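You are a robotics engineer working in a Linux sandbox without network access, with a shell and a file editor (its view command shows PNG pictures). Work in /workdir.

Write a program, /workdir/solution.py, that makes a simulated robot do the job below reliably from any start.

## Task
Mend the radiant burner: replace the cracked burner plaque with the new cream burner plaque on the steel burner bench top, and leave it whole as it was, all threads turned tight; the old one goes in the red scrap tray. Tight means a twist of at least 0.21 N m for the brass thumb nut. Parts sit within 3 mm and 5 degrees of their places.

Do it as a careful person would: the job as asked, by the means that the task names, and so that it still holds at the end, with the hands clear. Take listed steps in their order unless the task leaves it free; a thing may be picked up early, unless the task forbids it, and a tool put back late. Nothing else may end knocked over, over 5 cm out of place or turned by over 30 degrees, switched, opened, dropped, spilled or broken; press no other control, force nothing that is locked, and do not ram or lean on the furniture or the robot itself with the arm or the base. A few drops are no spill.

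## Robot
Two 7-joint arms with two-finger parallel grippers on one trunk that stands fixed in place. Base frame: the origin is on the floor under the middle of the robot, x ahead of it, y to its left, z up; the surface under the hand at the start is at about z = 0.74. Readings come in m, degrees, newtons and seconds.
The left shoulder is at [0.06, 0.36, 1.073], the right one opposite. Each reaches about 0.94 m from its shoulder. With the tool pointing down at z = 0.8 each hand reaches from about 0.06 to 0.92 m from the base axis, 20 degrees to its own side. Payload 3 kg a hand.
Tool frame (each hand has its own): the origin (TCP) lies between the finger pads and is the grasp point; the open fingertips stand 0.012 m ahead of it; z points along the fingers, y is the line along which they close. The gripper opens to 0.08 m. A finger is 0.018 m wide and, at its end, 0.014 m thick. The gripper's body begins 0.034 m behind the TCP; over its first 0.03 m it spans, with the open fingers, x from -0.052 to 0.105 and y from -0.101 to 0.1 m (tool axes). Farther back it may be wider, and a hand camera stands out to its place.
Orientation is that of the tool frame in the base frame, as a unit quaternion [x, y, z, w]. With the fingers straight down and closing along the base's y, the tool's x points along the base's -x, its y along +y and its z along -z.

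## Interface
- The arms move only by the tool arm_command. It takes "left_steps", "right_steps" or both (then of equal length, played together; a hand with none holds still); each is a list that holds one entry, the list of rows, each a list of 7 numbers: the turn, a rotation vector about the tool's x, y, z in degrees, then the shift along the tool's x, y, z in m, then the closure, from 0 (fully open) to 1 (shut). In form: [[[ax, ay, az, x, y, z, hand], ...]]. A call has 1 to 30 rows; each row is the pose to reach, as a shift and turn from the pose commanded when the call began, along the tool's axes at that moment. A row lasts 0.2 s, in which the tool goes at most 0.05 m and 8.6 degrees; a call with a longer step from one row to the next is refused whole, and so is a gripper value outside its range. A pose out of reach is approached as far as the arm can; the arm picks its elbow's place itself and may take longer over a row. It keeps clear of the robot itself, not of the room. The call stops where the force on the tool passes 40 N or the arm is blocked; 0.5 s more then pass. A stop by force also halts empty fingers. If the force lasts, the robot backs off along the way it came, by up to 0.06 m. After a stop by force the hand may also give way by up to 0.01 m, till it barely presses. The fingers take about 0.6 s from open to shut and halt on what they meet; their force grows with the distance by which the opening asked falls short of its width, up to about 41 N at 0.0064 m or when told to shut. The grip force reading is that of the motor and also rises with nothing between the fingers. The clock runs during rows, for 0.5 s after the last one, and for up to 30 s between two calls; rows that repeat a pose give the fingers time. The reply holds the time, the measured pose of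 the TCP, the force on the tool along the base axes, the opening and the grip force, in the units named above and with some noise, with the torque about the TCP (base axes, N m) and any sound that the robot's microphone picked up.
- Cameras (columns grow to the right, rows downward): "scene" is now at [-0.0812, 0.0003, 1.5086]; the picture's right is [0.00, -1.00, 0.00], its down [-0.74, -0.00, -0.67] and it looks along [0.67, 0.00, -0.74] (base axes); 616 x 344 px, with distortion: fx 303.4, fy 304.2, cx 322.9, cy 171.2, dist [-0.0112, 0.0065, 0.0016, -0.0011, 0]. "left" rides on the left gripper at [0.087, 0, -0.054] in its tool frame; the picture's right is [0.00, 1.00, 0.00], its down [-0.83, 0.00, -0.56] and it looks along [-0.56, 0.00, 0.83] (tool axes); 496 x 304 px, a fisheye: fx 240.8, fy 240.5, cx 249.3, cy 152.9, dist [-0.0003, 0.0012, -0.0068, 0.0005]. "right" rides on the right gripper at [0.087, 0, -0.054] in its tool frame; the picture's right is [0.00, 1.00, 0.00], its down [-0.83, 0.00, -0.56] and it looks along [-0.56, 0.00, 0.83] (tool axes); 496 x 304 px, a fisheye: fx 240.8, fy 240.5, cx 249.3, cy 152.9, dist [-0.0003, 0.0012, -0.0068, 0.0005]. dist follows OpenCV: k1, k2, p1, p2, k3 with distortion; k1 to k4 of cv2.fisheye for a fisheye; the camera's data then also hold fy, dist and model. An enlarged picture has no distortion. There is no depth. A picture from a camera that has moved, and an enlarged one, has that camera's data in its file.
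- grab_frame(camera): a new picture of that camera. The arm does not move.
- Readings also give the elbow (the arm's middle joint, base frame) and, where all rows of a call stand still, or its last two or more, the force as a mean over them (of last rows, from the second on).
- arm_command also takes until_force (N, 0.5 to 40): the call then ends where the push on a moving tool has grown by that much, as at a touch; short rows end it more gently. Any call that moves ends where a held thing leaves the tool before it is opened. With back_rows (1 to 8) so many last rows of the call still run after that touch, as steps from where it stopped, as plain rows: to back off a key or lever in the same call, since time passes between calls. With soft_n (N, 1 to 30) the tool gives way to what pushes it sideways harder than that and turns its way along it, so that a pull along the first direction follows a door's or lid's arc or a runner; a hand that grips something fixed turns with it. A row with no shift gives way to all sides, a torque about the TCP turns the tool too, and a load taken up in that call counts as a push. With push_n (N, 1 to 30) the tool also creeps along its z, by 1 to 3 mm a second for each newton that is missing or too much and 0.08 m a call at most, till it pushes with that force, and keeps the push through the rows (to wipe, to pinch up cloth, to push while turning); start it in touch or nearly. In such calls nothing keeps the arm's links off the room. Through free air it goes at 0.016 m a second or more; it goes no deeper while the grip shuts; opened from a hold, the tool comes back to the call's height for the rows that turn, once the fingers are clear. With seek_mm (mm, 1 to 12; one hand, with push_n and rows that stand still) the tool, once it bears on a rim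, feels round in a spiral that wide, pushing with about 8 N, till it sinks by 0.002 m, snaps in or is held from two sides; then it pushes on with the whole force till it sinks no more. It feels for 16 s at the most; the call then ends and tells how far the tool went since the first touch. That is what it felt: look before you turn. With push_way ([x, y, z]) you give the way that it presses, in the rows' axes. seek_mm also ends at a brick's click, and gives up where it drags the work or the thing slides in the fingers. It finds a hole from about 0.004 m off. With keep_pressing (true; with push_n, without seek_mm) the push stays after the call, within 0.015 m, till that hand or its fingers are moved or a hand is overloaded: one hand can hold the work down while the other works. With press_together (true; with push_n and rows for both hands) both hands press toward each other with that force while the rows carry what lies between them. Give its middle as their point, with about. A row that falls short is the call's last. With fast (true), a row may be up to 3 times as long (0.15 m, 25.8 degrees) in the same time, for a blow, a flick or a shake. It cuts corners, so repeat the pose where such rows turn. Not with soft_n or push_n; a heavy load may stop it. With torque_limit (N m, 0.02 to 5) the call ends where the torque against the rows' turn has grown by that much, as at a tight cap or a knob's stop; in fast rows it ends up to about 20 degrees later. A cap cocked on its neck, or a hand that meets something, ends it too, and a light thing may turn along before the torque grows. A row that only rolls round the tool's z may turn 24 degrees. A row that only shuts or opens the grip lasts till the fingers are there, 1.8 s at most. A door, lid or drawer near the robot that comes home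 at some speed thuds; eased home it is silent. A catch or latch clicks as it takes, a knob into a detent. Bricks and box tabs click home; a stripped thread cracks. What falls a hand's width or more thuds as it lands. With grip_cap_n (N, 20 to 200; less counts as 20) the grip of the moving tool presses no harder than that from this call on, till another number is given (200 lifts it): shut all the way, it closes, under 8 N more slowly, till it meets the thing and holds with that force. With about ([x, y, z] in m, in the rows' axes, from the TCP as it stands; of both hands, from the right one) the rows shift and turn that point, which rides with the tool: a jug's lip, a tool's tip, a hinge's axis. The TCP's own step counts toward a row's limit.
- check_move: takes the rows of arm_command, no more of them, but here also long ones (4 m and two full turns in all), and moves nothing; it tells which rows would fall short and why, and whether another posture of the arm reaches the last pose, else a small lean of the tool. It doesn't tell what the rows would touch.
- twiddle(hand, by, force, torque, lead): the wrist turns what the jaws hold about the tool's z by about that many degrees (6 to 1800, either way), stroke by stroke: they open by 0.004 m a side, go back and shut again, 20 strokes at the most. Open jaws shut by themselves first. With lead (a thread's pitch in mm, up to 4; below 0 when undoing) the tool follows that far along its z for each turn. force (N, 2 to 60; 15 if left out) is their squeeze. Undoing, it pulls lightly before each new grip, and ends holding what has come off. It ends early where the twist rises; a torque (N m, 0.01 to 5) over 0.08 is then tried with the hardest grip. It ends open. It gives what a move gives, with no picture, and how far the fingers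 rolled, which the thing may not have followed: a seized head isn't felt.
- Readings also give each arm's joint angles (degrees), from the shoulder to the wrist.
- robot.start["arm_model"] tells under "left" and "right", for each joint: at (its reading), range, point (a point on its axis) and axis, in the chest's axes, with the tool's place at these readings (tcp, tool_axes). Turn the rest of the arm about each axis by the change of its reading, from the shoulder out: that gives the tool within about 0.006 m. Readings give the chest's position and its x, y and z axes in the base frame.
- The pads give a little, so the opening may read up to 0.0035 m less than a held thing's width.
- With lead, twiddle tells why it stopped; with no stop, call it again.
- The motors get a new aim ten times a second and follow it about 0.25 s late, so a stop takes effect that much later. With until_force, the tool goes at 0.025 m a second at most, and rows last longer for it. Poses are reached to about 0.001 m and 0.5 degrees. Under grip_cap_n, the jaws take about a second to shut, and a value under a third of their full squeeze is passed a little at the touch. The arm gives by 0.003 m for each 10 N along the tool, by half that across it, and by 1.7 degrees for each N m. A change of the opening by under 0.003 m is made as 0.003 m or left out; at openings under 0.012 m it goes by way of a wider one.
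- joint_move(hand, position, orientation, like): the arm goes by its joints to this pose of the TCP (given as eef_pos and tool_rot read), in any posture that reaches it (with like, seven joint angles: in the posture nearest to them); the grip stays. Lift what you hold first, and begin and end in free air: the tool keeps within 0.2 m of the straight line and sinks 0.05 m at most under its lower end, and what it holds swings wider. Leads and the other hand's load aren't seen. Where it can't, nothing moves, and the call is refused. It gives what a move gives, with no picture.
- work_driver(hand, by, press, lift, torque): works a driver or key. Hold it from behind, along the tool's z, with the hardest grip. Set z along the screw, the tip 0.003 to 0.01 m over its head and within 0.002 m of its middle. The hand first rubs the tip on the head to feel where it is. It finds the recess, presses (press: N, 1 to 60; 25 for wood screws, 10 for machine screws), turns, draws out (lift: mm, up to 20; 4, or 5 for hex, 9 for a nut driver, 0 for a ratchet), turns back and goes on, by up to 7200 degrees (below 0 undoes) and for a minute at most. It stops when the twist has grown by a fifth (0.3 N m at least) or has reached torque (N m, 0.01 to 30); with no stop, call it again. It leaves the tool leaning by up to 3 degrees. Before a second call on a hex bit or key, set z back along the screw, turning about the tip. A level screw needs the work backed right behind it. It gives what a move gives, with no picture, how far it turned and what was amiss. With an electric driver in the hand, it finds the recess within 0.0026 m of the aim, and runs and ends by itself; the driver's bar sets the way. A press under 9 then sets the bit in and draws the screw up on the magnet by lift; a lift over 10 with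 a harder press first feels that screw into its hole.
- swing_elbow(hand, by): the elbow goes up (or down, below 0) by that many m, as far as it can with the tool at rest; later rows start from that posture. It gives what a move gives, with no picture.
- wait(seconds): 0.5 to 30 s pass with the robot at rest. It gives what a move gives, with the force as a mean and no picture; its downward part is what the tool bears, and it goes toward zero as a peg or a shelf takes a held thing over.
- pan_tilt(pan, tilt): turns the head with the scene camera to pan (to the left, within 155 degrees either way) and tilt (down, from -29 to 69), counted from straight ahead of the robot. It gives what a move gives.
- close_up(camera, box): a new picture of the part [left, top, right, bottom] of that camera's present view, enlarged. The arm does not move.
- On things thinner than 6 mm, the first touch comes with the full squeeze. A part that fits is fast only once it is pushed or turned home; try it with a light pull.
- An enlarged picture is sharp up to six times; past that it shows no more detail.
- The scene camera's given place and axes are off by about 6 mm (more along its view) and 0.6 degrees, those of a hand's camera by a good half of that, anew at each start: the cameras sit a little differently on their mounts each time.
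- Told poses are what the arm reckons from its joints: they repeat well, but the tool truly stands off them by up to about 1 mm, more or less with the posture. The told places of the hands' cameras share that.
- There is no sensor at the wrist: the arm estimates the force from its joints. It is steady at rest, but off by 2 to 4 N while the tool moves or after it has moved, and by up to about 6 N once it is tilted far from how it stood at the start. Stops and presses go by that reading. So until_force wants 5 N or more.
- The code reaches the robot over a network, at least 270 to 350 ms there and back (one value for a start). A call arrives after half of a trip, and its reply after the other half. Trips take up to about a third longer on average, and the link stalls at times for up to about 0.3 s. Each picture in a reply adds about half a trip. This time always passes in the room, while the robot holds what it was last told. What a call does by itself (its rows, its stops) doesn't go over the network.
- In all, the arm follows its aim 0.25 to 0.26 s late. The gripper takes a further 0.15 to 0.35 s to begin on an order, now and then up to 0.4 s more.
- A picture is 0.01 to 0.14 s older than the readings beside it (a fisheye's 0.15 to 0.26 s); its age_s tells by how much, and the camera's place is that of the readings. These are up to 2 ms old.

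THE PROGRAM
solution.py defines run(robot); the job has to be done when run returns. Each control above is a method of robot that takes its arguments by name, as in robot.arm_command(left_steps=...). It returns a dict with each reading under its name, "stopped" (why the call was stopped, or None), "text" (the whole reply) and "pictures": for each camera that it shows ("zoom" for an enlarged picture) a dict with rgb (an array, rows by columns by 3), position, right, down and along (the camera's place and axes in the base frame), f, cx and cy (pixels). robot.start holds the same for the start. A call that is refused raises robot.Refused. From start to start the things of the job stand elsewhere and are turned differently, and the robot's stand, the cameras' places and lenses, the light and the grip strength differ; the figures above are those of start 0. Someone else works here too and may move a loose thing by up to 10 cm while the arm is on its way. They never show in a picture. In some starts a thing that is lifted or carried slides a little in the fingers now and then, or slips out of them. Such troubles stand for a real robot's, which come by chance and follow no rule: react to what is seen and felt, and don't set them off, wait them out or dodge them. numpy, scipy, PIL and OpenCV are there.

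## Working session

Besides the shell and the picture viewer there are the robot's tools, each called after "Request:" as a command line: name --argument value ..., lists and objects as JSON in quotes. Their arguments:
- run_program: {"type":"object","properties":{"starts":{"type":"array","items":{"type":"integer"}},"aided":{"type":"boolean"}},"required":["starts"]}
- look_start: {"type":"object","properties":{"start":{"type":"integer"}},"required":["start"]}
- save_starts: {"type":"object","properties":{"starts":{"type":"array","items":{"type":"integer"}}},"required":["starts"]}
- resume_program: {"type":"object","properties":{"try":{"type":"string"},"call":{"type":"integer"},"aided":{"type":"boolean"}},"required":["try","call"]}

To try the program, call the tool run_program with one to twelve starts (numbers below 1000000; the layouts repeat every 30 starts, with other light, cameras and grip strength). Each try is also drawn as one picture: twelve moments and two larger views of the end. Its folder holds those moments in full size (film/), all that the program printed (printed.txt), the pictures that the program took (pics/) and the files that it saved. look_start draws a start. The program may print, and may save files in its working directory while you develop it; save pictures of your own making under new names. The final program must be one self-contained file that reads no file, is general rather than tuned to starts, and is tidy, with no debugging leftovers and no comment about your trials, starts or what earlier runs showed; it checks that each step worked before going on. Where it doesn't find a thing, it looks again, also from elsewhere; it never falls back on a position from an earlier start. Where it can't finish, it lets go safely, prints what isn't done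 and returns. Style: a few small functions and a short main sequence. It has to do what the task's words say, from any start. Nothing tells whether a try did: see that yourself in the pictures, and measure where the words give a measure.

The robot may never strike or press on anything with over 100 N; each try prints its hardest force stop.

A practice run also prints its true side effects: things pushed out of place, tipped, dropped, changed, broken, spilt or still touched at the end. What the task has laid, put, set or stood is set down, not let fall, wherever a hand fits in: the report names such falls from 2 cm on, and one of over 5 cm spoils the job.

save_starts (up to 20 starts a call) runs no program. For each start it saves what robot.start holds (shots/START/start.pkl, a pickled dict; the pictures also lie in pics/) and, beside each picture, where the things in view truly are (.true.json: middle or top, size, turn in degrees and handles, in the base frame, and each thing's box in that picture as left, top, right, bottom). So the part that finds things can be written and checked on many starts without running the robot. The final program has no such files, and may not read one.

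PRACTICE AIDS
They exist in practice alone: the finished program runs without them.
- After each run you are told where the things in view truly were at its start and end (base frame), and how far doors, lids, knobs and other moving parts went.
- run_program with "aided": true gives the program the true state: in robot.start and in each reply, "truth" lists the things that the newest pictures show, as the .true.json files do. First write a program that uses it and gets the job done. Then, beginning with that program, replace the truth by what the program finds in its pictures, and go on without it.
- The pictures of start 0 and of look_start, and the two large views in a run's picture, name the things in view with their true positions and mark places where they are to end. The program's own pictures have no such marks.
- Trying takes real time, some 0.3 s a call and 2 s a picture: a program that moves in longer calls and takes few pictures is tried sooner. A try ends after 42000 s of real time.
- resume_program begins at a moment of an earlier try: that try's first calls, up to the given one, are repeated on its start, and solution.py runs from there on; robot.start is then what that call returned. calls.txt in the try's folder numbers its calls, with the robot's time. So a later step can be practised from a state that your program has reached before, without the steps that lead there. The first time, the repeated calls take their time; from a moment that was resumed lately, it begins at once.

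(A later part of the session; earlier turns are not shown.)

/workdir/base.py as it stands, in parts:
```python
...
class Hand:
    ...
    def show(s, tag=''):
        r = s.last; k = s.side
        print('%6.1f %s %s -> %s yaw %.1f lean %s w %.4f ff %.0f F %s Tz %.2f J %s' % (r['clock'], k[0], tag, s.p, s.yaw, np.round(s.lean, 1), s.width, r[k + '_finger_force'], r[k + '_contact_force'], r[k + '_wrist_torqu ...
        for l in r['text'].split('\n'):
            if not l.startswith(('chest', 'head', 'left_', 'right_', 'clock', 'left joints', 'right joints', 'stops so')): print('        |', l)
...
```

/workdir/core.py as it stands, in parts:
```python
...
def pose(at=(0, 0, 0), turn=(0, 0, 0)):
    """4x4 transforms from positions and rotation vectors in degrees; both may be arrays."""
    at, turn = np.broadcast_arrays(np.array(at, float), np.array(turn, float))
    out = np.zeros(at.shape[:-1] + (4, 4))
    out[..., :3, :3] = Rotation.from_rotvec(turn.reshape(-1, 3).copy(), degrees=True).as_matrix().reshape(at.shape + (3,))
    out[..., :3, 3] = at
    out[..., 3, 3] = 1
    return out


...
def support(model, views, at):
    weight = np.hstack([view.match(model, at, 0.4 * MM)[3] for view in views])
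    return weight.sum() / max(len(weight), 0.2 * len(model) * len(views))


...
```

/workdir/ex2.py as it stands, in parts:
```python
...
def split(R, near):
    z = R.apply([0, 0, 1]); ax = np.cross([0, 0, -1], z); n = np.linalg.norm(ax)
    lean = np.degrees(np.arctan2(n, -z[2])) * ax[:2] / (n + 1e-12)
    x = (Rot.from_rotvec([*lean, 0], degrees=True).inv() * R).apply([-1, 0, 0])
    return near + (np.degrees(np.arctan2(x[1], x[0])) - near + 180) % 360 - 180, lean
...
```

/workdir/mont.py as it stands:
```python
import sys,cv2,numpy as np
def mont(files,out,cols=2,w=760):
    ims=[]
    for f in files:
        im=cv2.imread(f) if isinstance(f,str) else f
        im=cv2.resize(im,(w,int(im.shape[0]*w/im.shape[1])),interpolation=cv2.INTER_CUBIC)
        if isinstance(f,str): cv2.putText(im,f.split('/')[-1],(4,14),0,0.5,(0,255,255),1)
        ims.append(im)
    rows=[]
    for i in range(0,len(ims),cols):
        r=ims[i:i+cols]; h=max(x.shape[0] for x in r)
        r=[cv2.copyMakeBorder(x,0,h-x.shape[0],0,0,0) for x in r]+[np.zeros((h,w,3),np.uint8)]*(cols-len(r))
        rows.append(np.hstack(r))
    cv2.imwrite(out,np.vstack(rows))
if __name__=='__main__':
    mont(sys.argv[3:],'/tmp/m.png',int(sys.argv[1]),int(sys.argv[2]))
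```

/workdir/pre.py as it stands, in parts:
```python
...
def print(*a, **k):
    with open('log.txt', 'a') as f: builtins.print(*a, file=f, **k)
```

View /tmp/m.png

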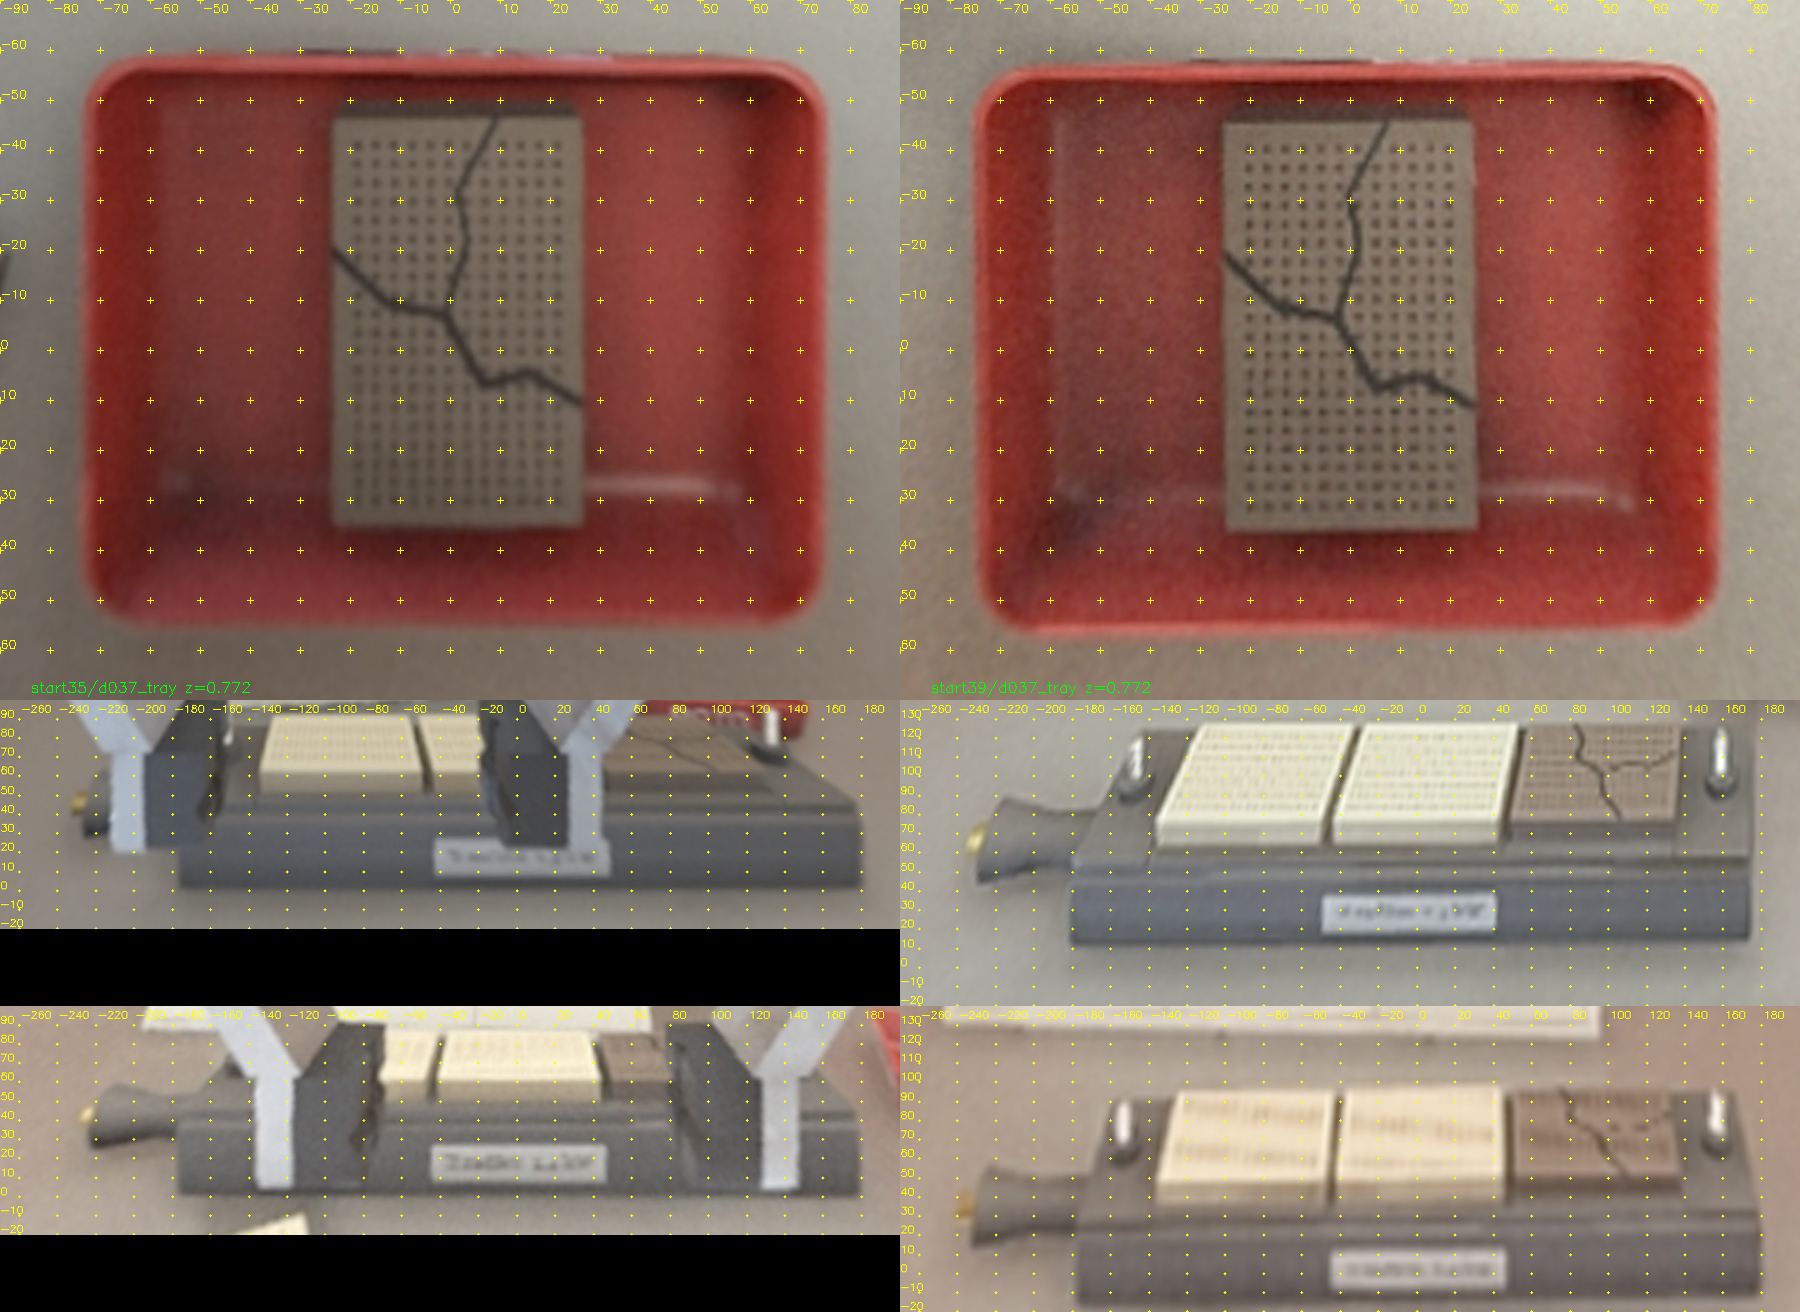

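```bash
mkdir -p /workdir/src && cd /workdir/src && cat > a_geo.py <<'E'
"""Mends the radiant burner: nuts off, frame off, plaques exchanged, frame on, nuts tight.

Things are found by fitting edge models of them to the pictures. Lengths are in millimetres,
angles in degrees, and a pose is a 4x4 transform in the base frame.
"""
from collections import namedtuple

import cv2
import numpy as np
from numpy.linalg import inv
from scipy.optimize import least_squares
from scipy.spatial.transform import Rotation

X, Y, Z = np.eye(3)
RANDOM = np.random.default_rng(0)


class Mishap(Exception):
    """A step went wrong and may be tried again."""


class Unfinished(Exception):
    """The job cannot be carried on."""


# ---------------------------------------------------------------- poses

def pose(at=(0, 0, 0), turn=(0, 0, 0)):
    """Poses from positions and rotation vectors; either may be an array of them."""
    at, turn = np.broadcast_arrays(np.array(at, float), np.array(turn, float))
    poses = np.zeros(at.shape[:-1] + (4, 4))
    poses[..., :3, :3] = Rotation.from_rotvec(np.radians(turn).reshape(-1, 3)).as_matrix().reshape(at.shape + (3,))
    poses[..., :3, 3] = at
    poses[..., 3, 3] = 1
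    return poses


def spun(axis, *angles):
    return pose(turn=np.outer(angles, axis))


def where(poses):
    return poses[..., :3, 3]


def turn_of(poses):
    return Rotation.from_matrix(poses[..., :3, :3]).as_rotvec(degrees=True)


def place(poses, points):
    return points @ np.swapaxes(poses[..., :3, :3], -1, -2) + where(poses)[..., None, :]


def length(vectors):
    return np.linalg.norm(vectors, axis=-1)


def nudged(poses, steps):
    """Poses shifted along the base axes and turned about their own, by steps of six numbers."""
    return pose(steps[..., :3]) @ poses @ pose(turn=steps[..., 3:])


def scatter(at, spread, count):
    return nudged(at, RANDOM.uniform(-1, 1, (count, 6)) * spread)


E
cat > b_parts.py <<'E'
# ---------------------------------------------------------------- what the things look like
# An edge sample is a row of: point, tangent, the normals of the two faces that meet there,
# and 1 if it shows only as a silhouette.

def line(a, b, face, other=None):
    a, b = np.array(a, float), np.array(b, float)
    count = max(2, round(length(b - a) / 4))
    return [[*(a + (b - a) * (k + 0.5) / count), *(b - a) / length(b - a), *face, *(face if other is None else other), 0]
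            for k in range(count)]


def block(half, at=(0, 0, 0)):
    return [row for u, v, w in ((X, Y, Z), (Y, Z, X), (Z, X, Y)) for f in (v, -v) for g in (w, -w)
            for row in line((f + g - u) * half + at, (f + g + u) * half + at, f, g)]


def outline(corners, face):
    return [row for a, b in zip(corners, corners[1:] + corners[:1]) for row in line(a, b, face)]


def circle(at, radius, count, up=1, side=1):
    outs = spun(Z, *np.arange(count) * 360 / count)[:, :3, 0]
    return [[*(at + radius * out), *np.cross(Z, out), *up * Z, *(side * out + (1 - side) * up * Z), 0] for out in outs]


def flanks(radius, heights):
    outs = spun(Z, *np.arange(0, 360, 7.5))[:, :3, 0]
    return [[*(radius * outs[k] + z * Z), *Z, *outs[k - 1], *outs[k + 1], 1] for k in range(0, 48, 2) for z in heights]


def solid(boxes, step):
    """Points that fill boxes given as (x0, x1, y0, y1, z0, z1)."""
    grids = (np.meshgrid(*(np.linspace(a, b, int(abs(b - a) / step) + 2) for a, b in np.reshape(box, (3, 2)))) for box in boxes)
    return np.vstack([np.reshape(grid, (3, -1)).T for grid in grids])


Grip = namedtuple('Grip', 'tool width cost')
DOWN = pose(turn=180 * Y)


def grips_round(half_x, half_z, width, offsets, axes=np.eye(4)):
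    """Grips that close along y on a box, from all round it, with the TCP at (x, z) offsets from its surface."""
    grips = []
    for tool in spun(Y, *range(0, 360, 10)) @ DOWN:
        surface = 1 / max(abs(tool[0, 2]) / half_x, abs(tool[2, 2]) / half_z)
        grips += [Grip(axes @ tool @ pose([x, 0, z - surface]), width, 3 * rank) for rank, (x, z) in enumerate(offsets)]
    return grips


# A shape has: edge samples; points that fill it; a tint (weights on the log colour, least value) and the
# points that show it; the least support of a true fit; the turns that leave it alike; its grips; and
# the attitudes to set it down in, best first, each a step towards upright.
Shape = namedtuple('Shape', 'edges body tint marks sure twins grips rests', defaults=(None, [[0, 0, 0]], 0.45, None, (), ()))
BRASS, RED, CREAM, DARK = ((0, 1, -1), 0.3), ((1, -1, 0), 0.4), ((-2, 5, -2), -0.1), ((2, -5, 2), 0.1)

NUT = Shape(
    circle(6 * Z, 13.4, 40) + circle(6 * Z, 3.9, 12, side=0) + circle(-6 * Z, 13.6, 32, -1) + flanks(13.7, (-4, 0, 4))
    + circle(-12 * Z, 6.5, 20, -1, 0.4) + circle(-12 * Z, 3.9, 12, -1, 0),
    solid([(-13, 13, -8, 8, -6, 6), (-8, 8, -13, 13, -6, 6), (-6, 6, -6, 6, -12, -6)], 3), BRASS,
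    twins=spun(Z, *range(0, 360, 15)), grips=grips_round(14, 6, 27, [(0, 3), (0, -1), (5, 1), (-5, 1)]),
    rests=[spun(Y, 0), spun(Y, 10, -10), spun(Y, 100, -100)])
PLAQUE = Shape(
    block([43.5, 26.6, 8.7]), solid([(-44, 44, -27, 27, -9, 9)], 3), CREAM, [[-20, 0, 0], [20, 0, 0]],
    twins=pose(turn=[0 * Z, 180 * Z, 180 * X, 180 * Y]),
    grips=grips_round(44, 9, 53.5, [(0, -3)]) + grips_round(44, 27, 18, [(0, 6)], pose(turn=90 * X)),
    rests=[spun(Y, 0), spun(Y, 15, -15), spun(Y, 90, -90)])
FRAME = Shape(
    block([177.7, 29.7, 1.8], 2 * Z) + block([49.7, 5.7, 4.7], 26 * Z) + circle([162, 0, 4], 4.1, 12) + circle([-162, 0, 4], 4.1, 12)
    + [row for a, b in ((-146, -52), (-42, 42), (52, 146)) for row in outline([(a, -21, 4), (b, -21, 4), (b, 21, 4), (a, 21, 4)], Z)],
    solid([(-178, 178, -30, 30, 0, 4), (-50, 50, -6, 6, 4, 31)], 3), twins=spun(Z, 0, 180),
    grips=[Grip(pose(26 * Z) @ DOWN, 12, 0)] + [Grip(pose([0, -27, 2], -90 * X) @ roll, 4, 9) for roll in spun(Z, 0, 180)],
    rests=[spun(X, 0), spun(X, -50), spun(X, -60)])
STUD = Shape(circle(0 * Z, 2.4, 16, side=0) + flanks(2.95, range(-12, -1)), solid([(-3, 3, -3, 3, -30, 0)], 3))
BURNER = Shape(
    block([180, 38, 18], 18 * Z) + outline([(-46, -38, 6), (46, -38, 6), (46, -38, 26), (-46, -38, 26)], -Y),
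    solid([(-180, 180, -38, 38, 0, 36), (-180, -140, -35, 35, 36, 47), (140, 180, -35, 35, 36, 47), (-140, 140, -35, -29, 36, 47),
           (-140, 140, 29, 35, 36, 47), (-252, -180, -18, 18, 0, 38)], 3), BRASS, [[-162, 0, 74], [162, 0, 74]], 0.3)
TRAY = Shape(
    outline([(x, y, 32) for x, y in ((74.5, 47), (65, 57), (-65, 57), (-74.5, 47), (-74.5, -47), (-65, -57), (65, -57), (74.5, -47))], Z),
    solid([(-74, 74, -57, 57, 0, 4), (-74, 74, 54, 57, 0, 32), (-74, 74, -57, -54, 0, 32), (71, 74, -57, 57, 0, 32),
           (-74, -71, -57, 57, 0, 32)], 3), RED, [[-62, 0, 20], [62, 0, 20]])
LEAFLET = Shape(
    outline([(-210, 0, 0), (210, 0, 0), (210, 135, 265), (-210, 135, 265)], Z),
    place(pose(turn=-27 * X), solid([(-210, 210, 0, 3, 0, 297)], 3)), sure=0.3)

BENCH = 740
STUD_TIPS = pose([[162, 0, 77], [-162, 0, 77]])
POCKETS = pose([[94, 0, 49], [0, 0, 49], [-94, 0, 49]])
FRAME_SEAT = pose(58 * Z)
NUT_LOOSE, NUT_TIGHT = pose(3 * Z), pose(-3 * Z)
PITCH = 1


class Thing:
    def __init__(self, name, shape, at=None):
        self.name, self.shape, self.at = name, shape, at
        self.edges = np.array(shape.edges)
        self.radius = length(self.edges[:, :3]).max()
        # The turn about each of its axes that moves its edges by about a millimetre.
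        self.degrees = np.array([57 / length(np.cross(self.edges[:, :3], axis)).mean() for axis in (X, Y, Z)])

    def play(self, across, up, tilt):
        """Six limits of movement, from how far its edges may move in each way."""
        return np.r_[across, across, up, self.degrees * [tilt, tilt, across]]


E
cat > c_see.py <<'E'
# ---------------------------------------------------------------- seeing

def camera_pose(picture):
    at = pose(1000 * np.array(picture['position']))
    at[:3, :3] = np.column_stack([picture[axis] for axis in ('right', 'down', 'along')])
    return at


def log_colour(picture):
    return np.log(picture['rgb'].astype(np.float32) + 10)


def bench_colour(picture):
    return np.median(log_colour(picture).reshape(-1, 3), axis=0)


class View:
    """An enlarged picture with its edges, whose directions are kept as squared complex numbers."""

    def __init__(self, picture, grey, mount=np.eye(4)):
        self.told = camera_pose(picture)
        self.camera = self.told @ mount
        self.f, self.centre = picture['f'], complex(picture['cx'], picture['cy'])
        self.colour = cv2.GaussianBlur(log_colour(picture) - grey, (0, 0), 1)
        dx, dy = (cv2.Sobel(self.colour, -1, *order) for order in ((1, 0), (0, 1)))
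        power = (dx * dx + dy * dy).sum(2)
        self.edges = ((dx + 1j * dy) ** 2).sum(2) / (cv2.dilate(power, np.ones((7, 7))) + 6 * np.median(power) + 1e-6)

    def pixels(self, points):
        p = (points - where(self.camera)) @ self.camera[:3, :3]
        return self.centre + self.f * (p[..., 0] + 1j * p[..., 1]) / np.maximum(p[..., 2], 1)

    def shows(self, px):
        height, width = self.edges.shape
        return (px.real > 0) & (px.imag > 0) & (px.real < width - 1) & (px.imag < height - 1)

    def read(self, image, px):
        height, width = self.edges.shape
        return image[np.clip(px.imag + 0.5, 0, height - 1).astype(int), np.clip(px.real + 0.5, 0, width - 1).astype(int)]

    def scale(self, points):
        """Pixels to the millimetre at these points."""
        return self.f / np.maximum((points - where(self.camera)) @ self.camera[:3, 2], 30)

    def tint(self, weights, points):
        sigma = 3 * self.scale(points.reshape(-1, 3)[:100]).mean()
        return self.read(cv2.GaussianBlur(self.colour @ weights, (0, 0), sigma), self.pixels(points))

    def project(self, edges, poses):
        """The pixels, unit normals and visibility of edge samples."""
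        eye = where(inv(poses) @ self.camera)
        a, b = (eye @ edges[:, k:k + 3].T > (edges[:, :3] * edges[:, k:k + 3]).sum(1) for k in (6, 9))
        px = self.pixels(place(poses, edges[:, :3]))
        normal = 1j * (self.pixels(place(poses, edges[:, :3] + edges[:, 3:6])) - px)
        return px, normal / (abs(normal) + 1e-9) + 1e-9, (a | b) & ~(a & b & (edges[:, 12] > 0)) & self.shows(px)

    def rough(self, edges, poses, blur):
        """For each of many poses: how well its samples lie on edges to within the blur, and how many show."""
        sigma = max(blur * self.scale(where(poses)).mean(), 1)
        real, imag = (cv2.GaussianBlur(part.copy(), (0, 0), sigma) for part in (self.edges.real, self.edges.imag))
        soft, sums = 2 * sigma * (real + 1j * imag), []
        for some in np.array_split(poses, len(poses) // 300 + 1):
            px, normal, seen = self.project(edges, some)
            sums.append([(np.tanh((self.read(soft, px) * normal.conj() ** 2).real) * seen).sum(1), seen.sum(1)])
        return np.hstack(sums)

    def match(self, edges, at, reach):
        """The visible samples, their normals, the pixels of the edges within reach of them, and their weights."""
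        px, normal, seen = self.project(edges, at)
        points, px, normal = edges[seen, :3], px[seen, None], normal[seen, None]
        sigma = np.maximum(reach * self.scale(place(at, points)), 1.2)[:, None]
        span = np.ceil(2.5 * sigma.max(initial=1))
        steps = np.arange(-span, span + 1)
        weight = np.maximum((self.read(self.edges, px + normal * steps) / normal ** 2).real, 0) ** 3
        weight *= np.exp(-0.5 * (steps / sigma) ** 2)
        total = weight.sum(1) + 1e-9
        return points, normal[:, 0], px[:, 0] + normal[:, 0] * (weight @ steps) / total, np.minimum(total, 1)


def refine(edges, views, start, play):
    """Pulls a pose onto the pictures' edges. Returns it with the share of its samples that found one."""
    step = np.zeros(6)
    for reach in np.repeat([1.3, 0.8, 0.5, 0.4], 4):
        poses = nudged(start, (step + 0.01 * np.eye(7, 6, -1)) * play)
        errors, weights = [], []
        for view in views:
            points, normal, target, weight = view.match(edges, poses[0], reach)
            errors.append(((view.pixels(place(poses, points)) - target) / normal).real)
            weights.append(weight)
        error, weight = np.hstack(errors), np.hstack(weights)
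        slope = (error[1:] - error[0]) / 0.01
        step -= np.linalg.solve(slope * weight @ slope.T + 10 * np.eye(6), slope * weight @ error[0] + 10 * step)
    return nudged(start, step * play), weight.sum() / max(len(weight), 0.15 * len(edges) * len(views))


def search(thing, views, seeds, play, blur=2):
    """The best fit of a thing that can be reached from the seed poses, and its support."""
    few = RANDOM.permutation(thing.edges)[:120]

    def score(poses, blur):
        total, count = sum(view.rough(few, poses.reshape(-1, 4, 4), blur) for view in views)
        return (total / np.maximum(count, 0.15 * len(few) * len(views))).reshape(poses.shape[:-2])

    for view in views if thing.shape.tint else ():
        weights, least = thing.shape.tint
        seeds = seeds[view.tint(np.float32(weights), place(seeds, np.array(thing.shape.marks))).min(1) > least]
        if not len(seeds):
            return None, 0
    seeds = seeds[np.argsort(-score(seeds[:150000], blur))[:60]]
    for share in (1, 1, 0.7, 0.7, 0.5, 0.35):
        trials = nudged(seeds[:, None], RANDOM.normal(size=(len(seeds), 30, 6)) * play * share * np.linspace(0, 1.5, 30)[:, None])
        scores = score(trials, blur * share)
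        seeds = trials[np.arange(len(seeds)), scores.argmax(1)][np.argsort(-scores.max(1))]
    return max((refine(thing.edges, views, seed, play) for seed in seeds[:6]), key=lambda fit: fit[1])


class Relief:
    """The height of whatever stands on the bench, in cells of 2 mm, widened by a margin."""

    def __init__(self, things, margin):
        self.top = np.full((700, 1000), BENCH, np.float32)
        for thing in things:
            points = place(thing.at, thing.shape.body)
            np.maximum.at(self.top, self.cells(points), np.float32(points[:, 2]))
        self.top = cv2.dilate(self.top, cv2.getStructuringElement(cv2.MORPH_ELLIPSE, (margin // 2 * 2 + 1,) * 2))

    @staticmethod
    def cells(points):
        return np.clip(points[..., 0] / 2, 0, 699).astype(int), np.clip(points[..., 1] / 2 + 500, 0, 999).astype(int)

    def rise(self, poses, points):
        """How far each pose has to be raised for the points to clear everything."""
        placed = (place(some, points) for some in np.array_split(poses, len(poses) // 200 + 1))
        return np.hstack([(self.top[self.cells(p)] - p[..., 2]).max(1) for p in placed])

    def lay(self, poses, points):
        return pose(np.outer(self.rise(poses, points), Z)) @ poses


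E
cd /workdir; cat > lib.py <<'E'
import glob,pickle,time
exec(''.join(open(f).read() for f in sorted(glob.glob('/workdir/src/[a-z]_*.py'))))
from mont import mont
def load(f): return pickle.load(open(f,'rb'))
def draw(pic,view,pairs,tag='',k=2):
    im=cv2.resize(pic['rgb'][...,::-1].copy(),None,fx=k,fy=k,interpolation=cv2.INTER_CUBIC)
    for edges,at in pairs:
        if at is None: continue
        px,n,seen=view.project(edges,at); w=view.match(edges,at,0.4)[3]
        for p,q,ww in zip(px[seen],n[seen],w):
            a=(p+0.5+0.5j)*k-0.5-0.5j; t=1j*q*2
            cv2.line(im,(int((a-t).real*16),int((a-t).imag*16)),(int((a+t).real*16),int((a+t).imag*16)),(0,255,0) if ww>0.5 else (255,0,255),1,cv2.LINE_AA,4)
    cv2.putText(im,tag,(6,28),0,0.8,(0,255,255),2)
    return im
def truth(d,key,near=None):
    ts=[t for t in d['truth'] if key in t['name']]
    c=lambda t:1000*np.array(t.get('centre',t.get('top')))
    t=ts[0] if near is None else min(ts,key=lambda t:length(c(t)[:2]-near[:2]))
    return c(t),t['yaw'],t.get('tilt',0)
def yaw_of(at): return np.degrees(np.arctan2(at[1,0],at[0,0]))
E
cat > t2.py <<'E'
from lib import *
ims=[]
for run in sorted(glob.glob('runs/016_*')):
    d=load(run+'/d002_scenez.pkl'); v=View(d['pic'],bench_colour(d['pic'])); out=[run[-2:]]; pairs=[]
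    bc=truth(d,'frame')[0]
    for name,shape,z,key in (('burner',BURNER,0,'frame'),('tray',TRAY,0,'tray'),('new',PLAQUE,9,'cream'),('leaflet',LEAFLET,0,None)):
        th=Thing(name,shape); t0=time.time()
        seeds=scatter(pose([600,0,BENCH+z]),[350,480,0,0,0,180],600000) if key else scatter(pose(where(B)+130*X,-90*Z),[100,200,0,0,0,25],60000)
        at,s=search(th,[v],seeds,th.play(3,0,0),3); pairs.append((th.edges,at))
        if name=='burner': B=at
        if key:
            ts=[t for t in d['truth'] if key in t['name'] and (key!='cream' or t['centre'][2]<0.76)][0]; c=1000*np.array(ts.get('centre',ts.get('top')))
            out.append('%s %.2f %s %.1f %.1fs|'%(name,s,(where(at)-c)[:2].round(),(yaw_of(at)-ts['yaw']+90)%180-90 if name!='burner' else yaw_of(at),time.time()-t0))
        else:
            a2,s2=refine(th.edges,[v],at,[5,5,0,3,0,1])
            out.append('%s %.2f %s %.0f -> %.2f lean %.1f'%(name,s,(where(at)-where(B))[:2].round(),yaw_of(at),s2,turn_of(inv(at)@a2)[0]))
    print(*out,flush=True); ims.append(draw(d['pic'],v,pairs,run[-2:]))
mont(ims[:8],'/tmp/m.png',2,924)
E
python t2.py
```

```text
30 burner 0.43 [10. 12.] -89.6 0.7s| tray 0.64 [ 1. 11.] 0.3 0.5s| new 0.53 [5. 9.] 0.6 1.5s| leaflet 0.54 [ 127. -129.] -80 -> 0.54 lean -0.5
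31 burner 0.47 [17.  0.] -89.5 0.6s| tray 0.66 [11. -0.] -0.2 0.5s| new 0.58 [12. -2.] 0.7 1.6s| leaflet 0.79 [124.  -5.] -91 -> 0.80 lean 1.6
33 burner 0.50 [14.  8.] -89.5 0.6s| tray 0.74 [14.  5.] 1.2 0.5s| new 0.48 [10.  7.] 1.6 1.6s| leaflet 0.58 [ 143. -121.] -81 -> 0.58 lean -0.3
35 burner 0.47 [11.  5.] -89.3 0.6s| tray 0.62 [9. 6.] 0.3 0.5s| new 0.45 [8. 4.] 0.2 1.6s| leaflet 0.78 [146. 108.] -84 -> 0.77 lean 1.2
36 burner 0.46 [8. 2.] -90.4 0.6s| tray 0.61 [4. 0.] -0.6 0.5s| new 0.49 [5. 1.] 1.2 1.5s| leaflet 0.56 [124.  43.] -90 -> 0.57 lean 1.5
38 burner 0.50 [0. 3.] -90.2 0.6s| tray 0.76 [-4.  2.] -0.2 0.5s| new 0.64 [-4.  2.] 0.2 1.6s| leaflet 0.74 [117.  13.] -96 -> 0.73 lean 0.6
39 burner 0.39 [-13.  -1.] -89.2 0.5s| tray 0.56 [-19.   7.] -0.1 0.5s| new 0.53 [-17.  -5.] -1.3 1.6s| leaflet 0.65 [127. 102.] -92 -> 0.75 lean -5.1
40 burner 0.48 [12. -5.] 89.3 0.6s| tray 0.63 [ 8. -6.] 0.4 0.5s| new 0.53 [291. 381.] 67.7 1.6s| leaflet 0.45 [90. -5.] -86 -> 0.47 lean 1.8
41 burner 0.43 [ 7. -3.] -89.2 0.6s| tray 0.76 [ 4. -1.] -0.4 0.5s| new 0.45 [195.  37.] -61.2 1.6s| leaflet 0.76 [128. 101.] -86 -> 0.77 lean -1.3
42 burner 0.49 [  9. -14.] -90.5 0.5s| tray 0.67 [  3. -14.] -0.6 0.5s| new 0.55 [  5. -12.] -0.9 1.6s| leaflet 0.77 [ 175. -118.] -96 -> 0.80 lean 2.2
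43 burner 0.46 [ 9. -1.] -90.6 0.5s| tray 0.69 [2. 1.] 0.1 0.5s| new 0.50 [ 5. -1.] -1.0 1.5s| leaflet 0.76 [152.  91.] -78 -> 0.77 lean 1.2
45 burner 0.34 [-31.   3.] 90.0 0.5s| tray 0.60 [6. 4.] 0.7 0.5s| new 0.53 [ 7. -2.] -0.9 1.7s| leaflet 0.65 [141. 104.] -93 -> 0.65 lean 1.0
```

View /tmp/m.png

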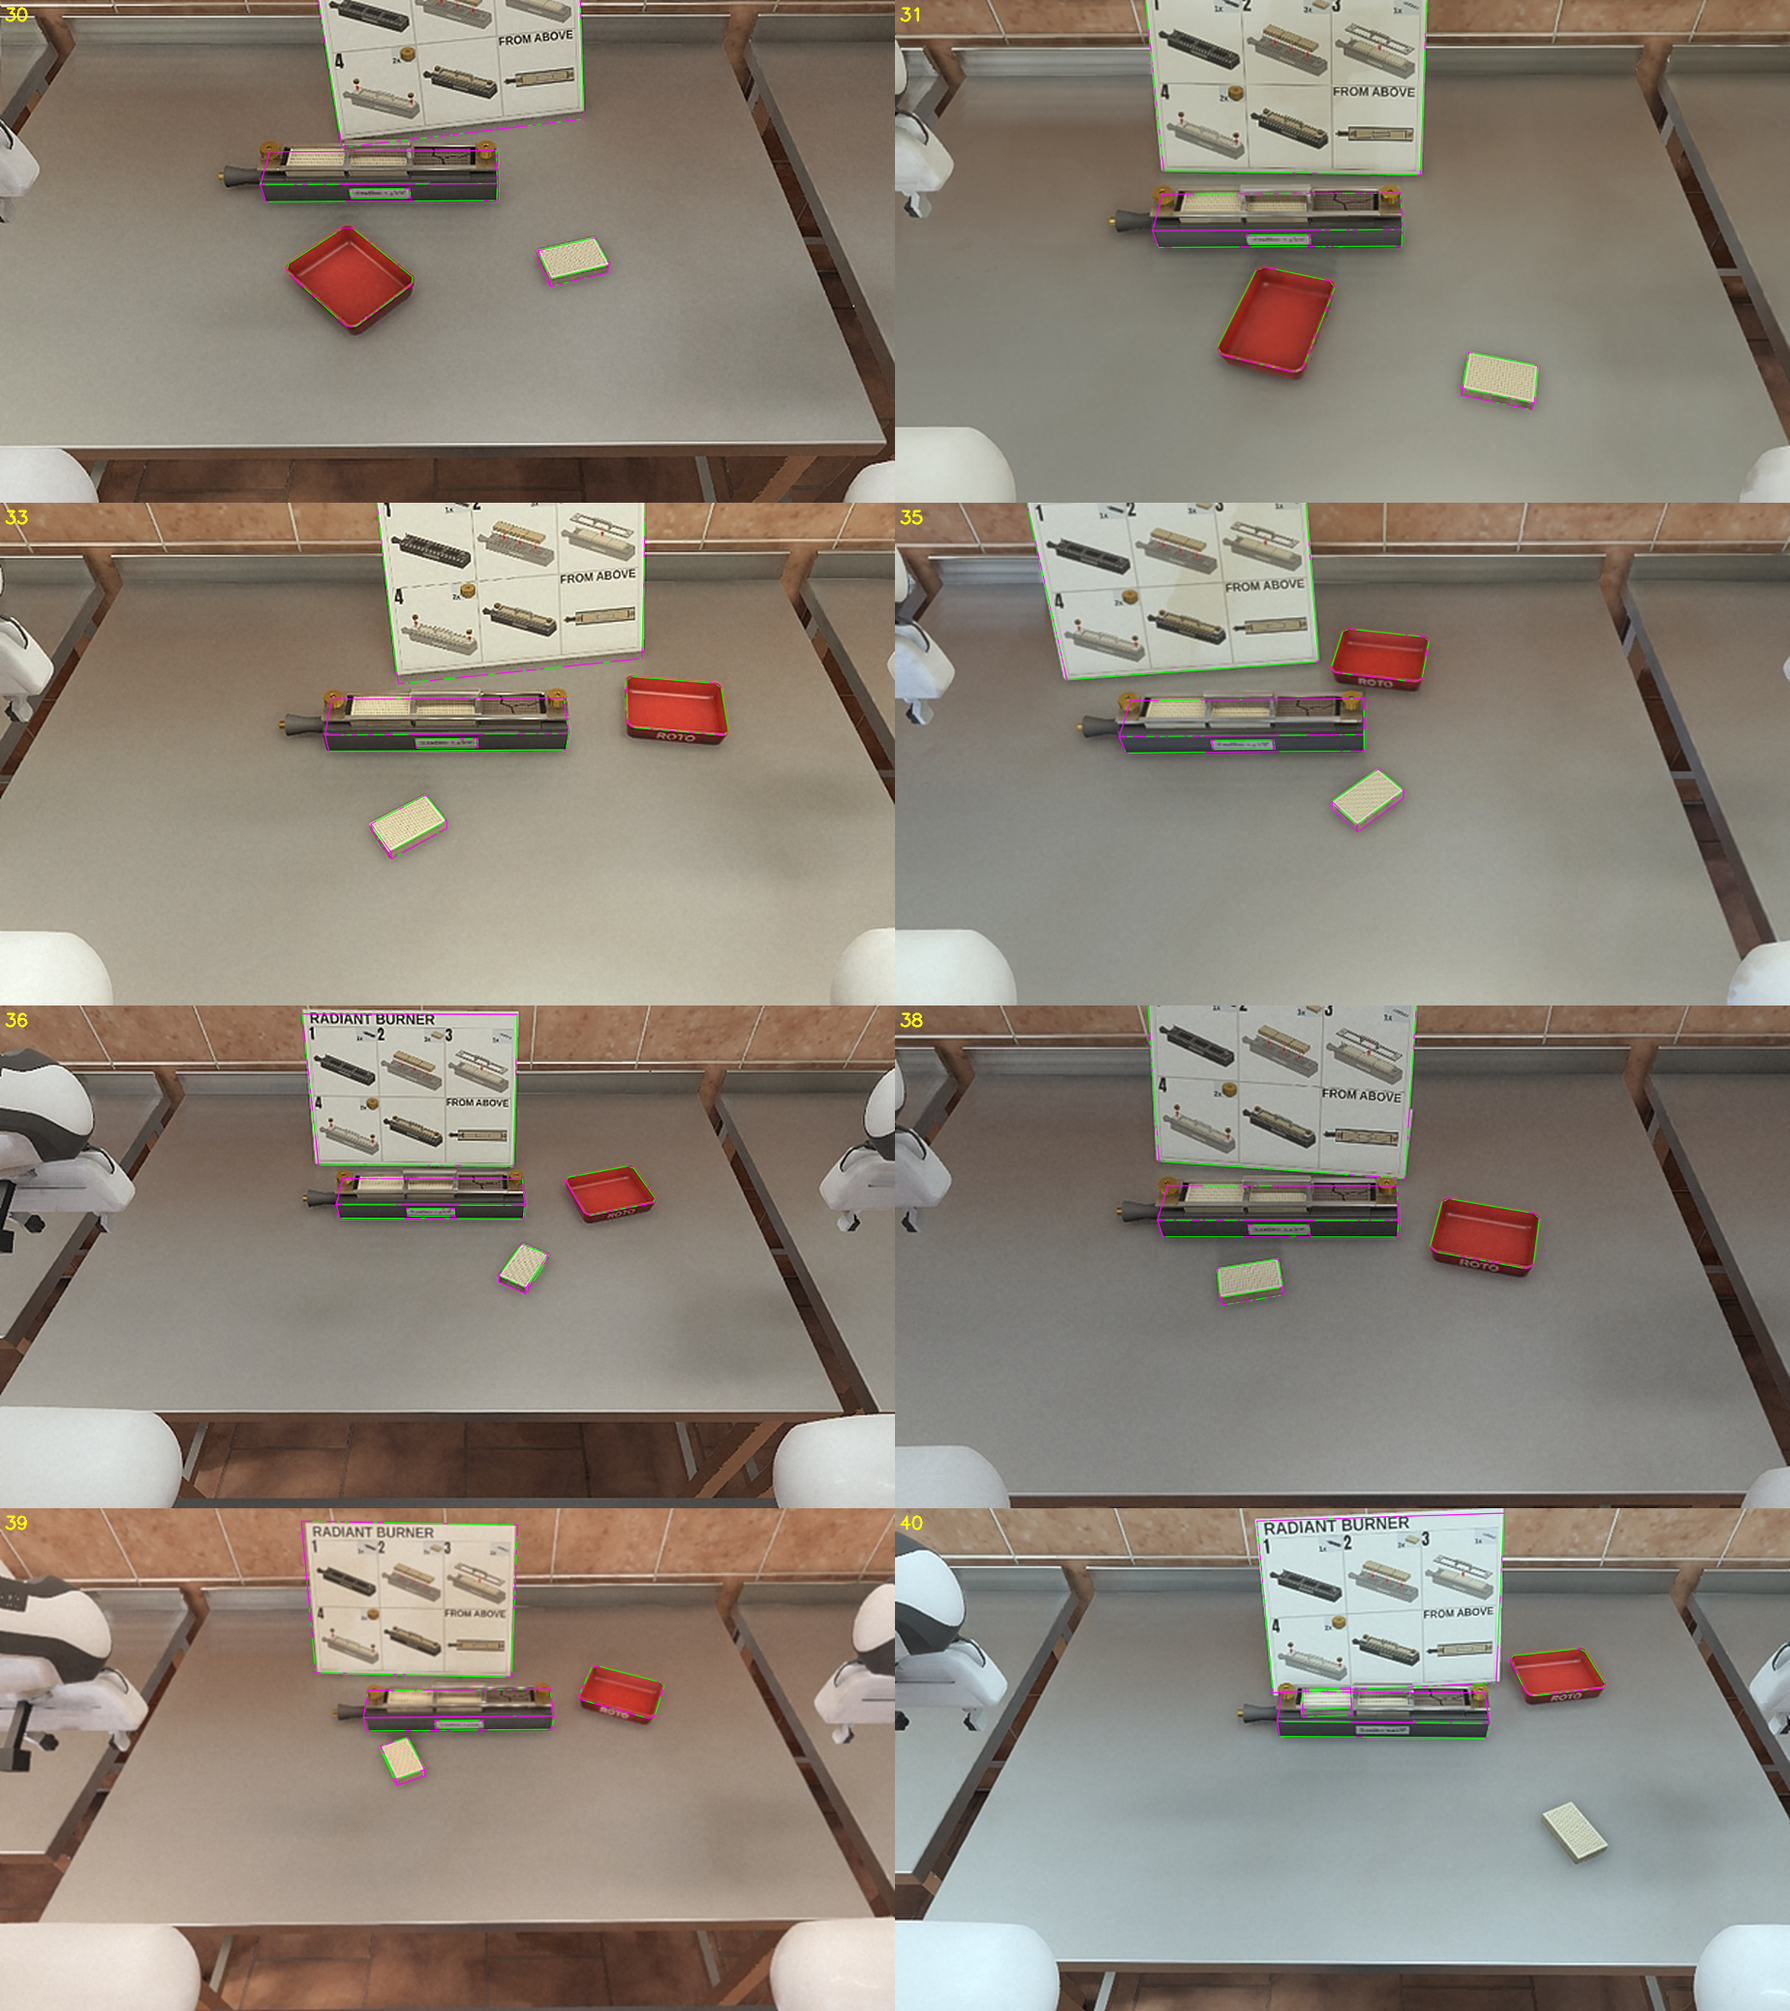

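```bash
cd /workdir; cat > t3.py <<'E'
from lib import *
import json
from PIL import Image
M=pickle.load(open('mounts.pkl','rb'))
rows={}
print(sorted(glob.glob('runs/016_start30/pics/000*')))
for run in sorted(glob.glob('runs/016_*')):
    grey={s:bench_colour({'rgb':np.array(Image.open(f'shots/{int(run[-2:])-30}/pics/000_{s}.png').convert('RGB'))}) if not glob.glob(run+f'/pics/000_{s}.png') else bench_colour({'rgb':np.array(Image.open(run+f'/pics/000_{s}.png').convert('RGB'))}) for s in ('left','right','scene')}
    for f in sorted(glob.glob(run+'/d0*.pkl')):
        d=load(f); s=d['side']; tag=f.split('/')[-1][5:-4]
        if d['pic']['rgb'].shape[:2] in((304,496),(344,616)) or not d['truth']: continue
        if tag not in ('scenez','old','mid','old_held','new','new_held','new_in','nutR_bench','nutL_bench','nutR_held','nutR_onstud'): continue
        m=M.get((run[-2:],s),np.eye(4)).copy(); m[:3,3]*=1000
        v=View(d['pic'],grey[s],m)
        for t in d['truth']:
            k={'cream':'cream','cracked':'old','brass':'nut'}.get(t['name'].split()[0])
            if not k or s=='scene': continue
            p=np.array([t['centre']])*1000+(3*Z if k=='nut' else 0)
            if not v.shows(v.pixels(p))[0]: continue
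            if {'cream':'new','old':'old','nut':'nut'}[k] not in tag or length(p[0]-1000*d['p'])>110: continue
            rows.setdefault(k,[]).append([v.tint(np.float32(w),p)[0] for w in ((1/3,1/3,1/3),(1,-1,0),(0,1,-1))]+[int(run[-2:])])
for k,r in rows.items():
    r=np.array(r); print(k,len(r)); print(np.percentile(r[:,:3],[0,5,50,95,100],axis=0).round(2).T)
pickle.dump(rows,open('/tmp/rows.pkl','wb'))
for w in ((1,0,0),(1,-3,3),(1,-5,3),(1,-2,2),(1,-4,0)):
    print(w,[np.percentile(np.array(rows[k])[:,:3]@w,[0,5,50,95,100]).round(2) for k in ('cream','old')])
E
python t3.py
```

```text
['runs/016_start30/pics/000_left.json', 'runs/016_start30/pics/000_left.png', 'runs/016_start30/pics/000_right.json', 'runs/016_start30/pics/000_right.png', 'runs/016_start30/pics/000_scene.json', 'runs/016_start30/pics/000_scene.png']
nut 98
[[-1.31 -0.82 -0.63 -0.22 -0.03]
 [-0.03  0.1   0.22  0.31  0.34]
 [-0.02  0.58  0.71  0.79  0.87]]
old 22
[[-0.78 -0.73 -0.52 -0.31 -0.29]
 [-0.02 -0.01  0.02  0.04  0.06]
 [ 0.01  0.02  0.03  0.04  0.05]]
cream 59
[[-0.34 -0.05  0.18  0.37  0.49]
 [-0.07 -0.05 -0.02  0.01  0.03]
 [ 0.01  0.06  0.1   0.13  0.14]]
(1, 0, 0) [array([-0.34, -0.05,  0.18,  0.37,  0.49]), array([-0.78, -0.73, -0.52, -0.31, -0.29])]
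(1, -3, 3) [array([-0.24,  0.25,  0.53,  0.83,  0.94]), array([-0.76, -0.74, -0.47, -0.33, -0.2 ])]
(1, -5, 3) [array([-0.19,  0.23,  0.56,  0.91,  1.05]), array([-0.81, -0.8 , -0.49, -0.34, -0.19])]
(1, -2, 2) [array([-0.27,  0.15,  0.42,  0.67,  0.79]), array([-0.77, -0.74, -0.49, -0.33, -0.23])]
(1, -4, 0) [array([-0.24, -0.09,  0.27,  0.55,  0.73]), array([-0.86, -0.85, -0.55, -0.42, -0.28])]
```

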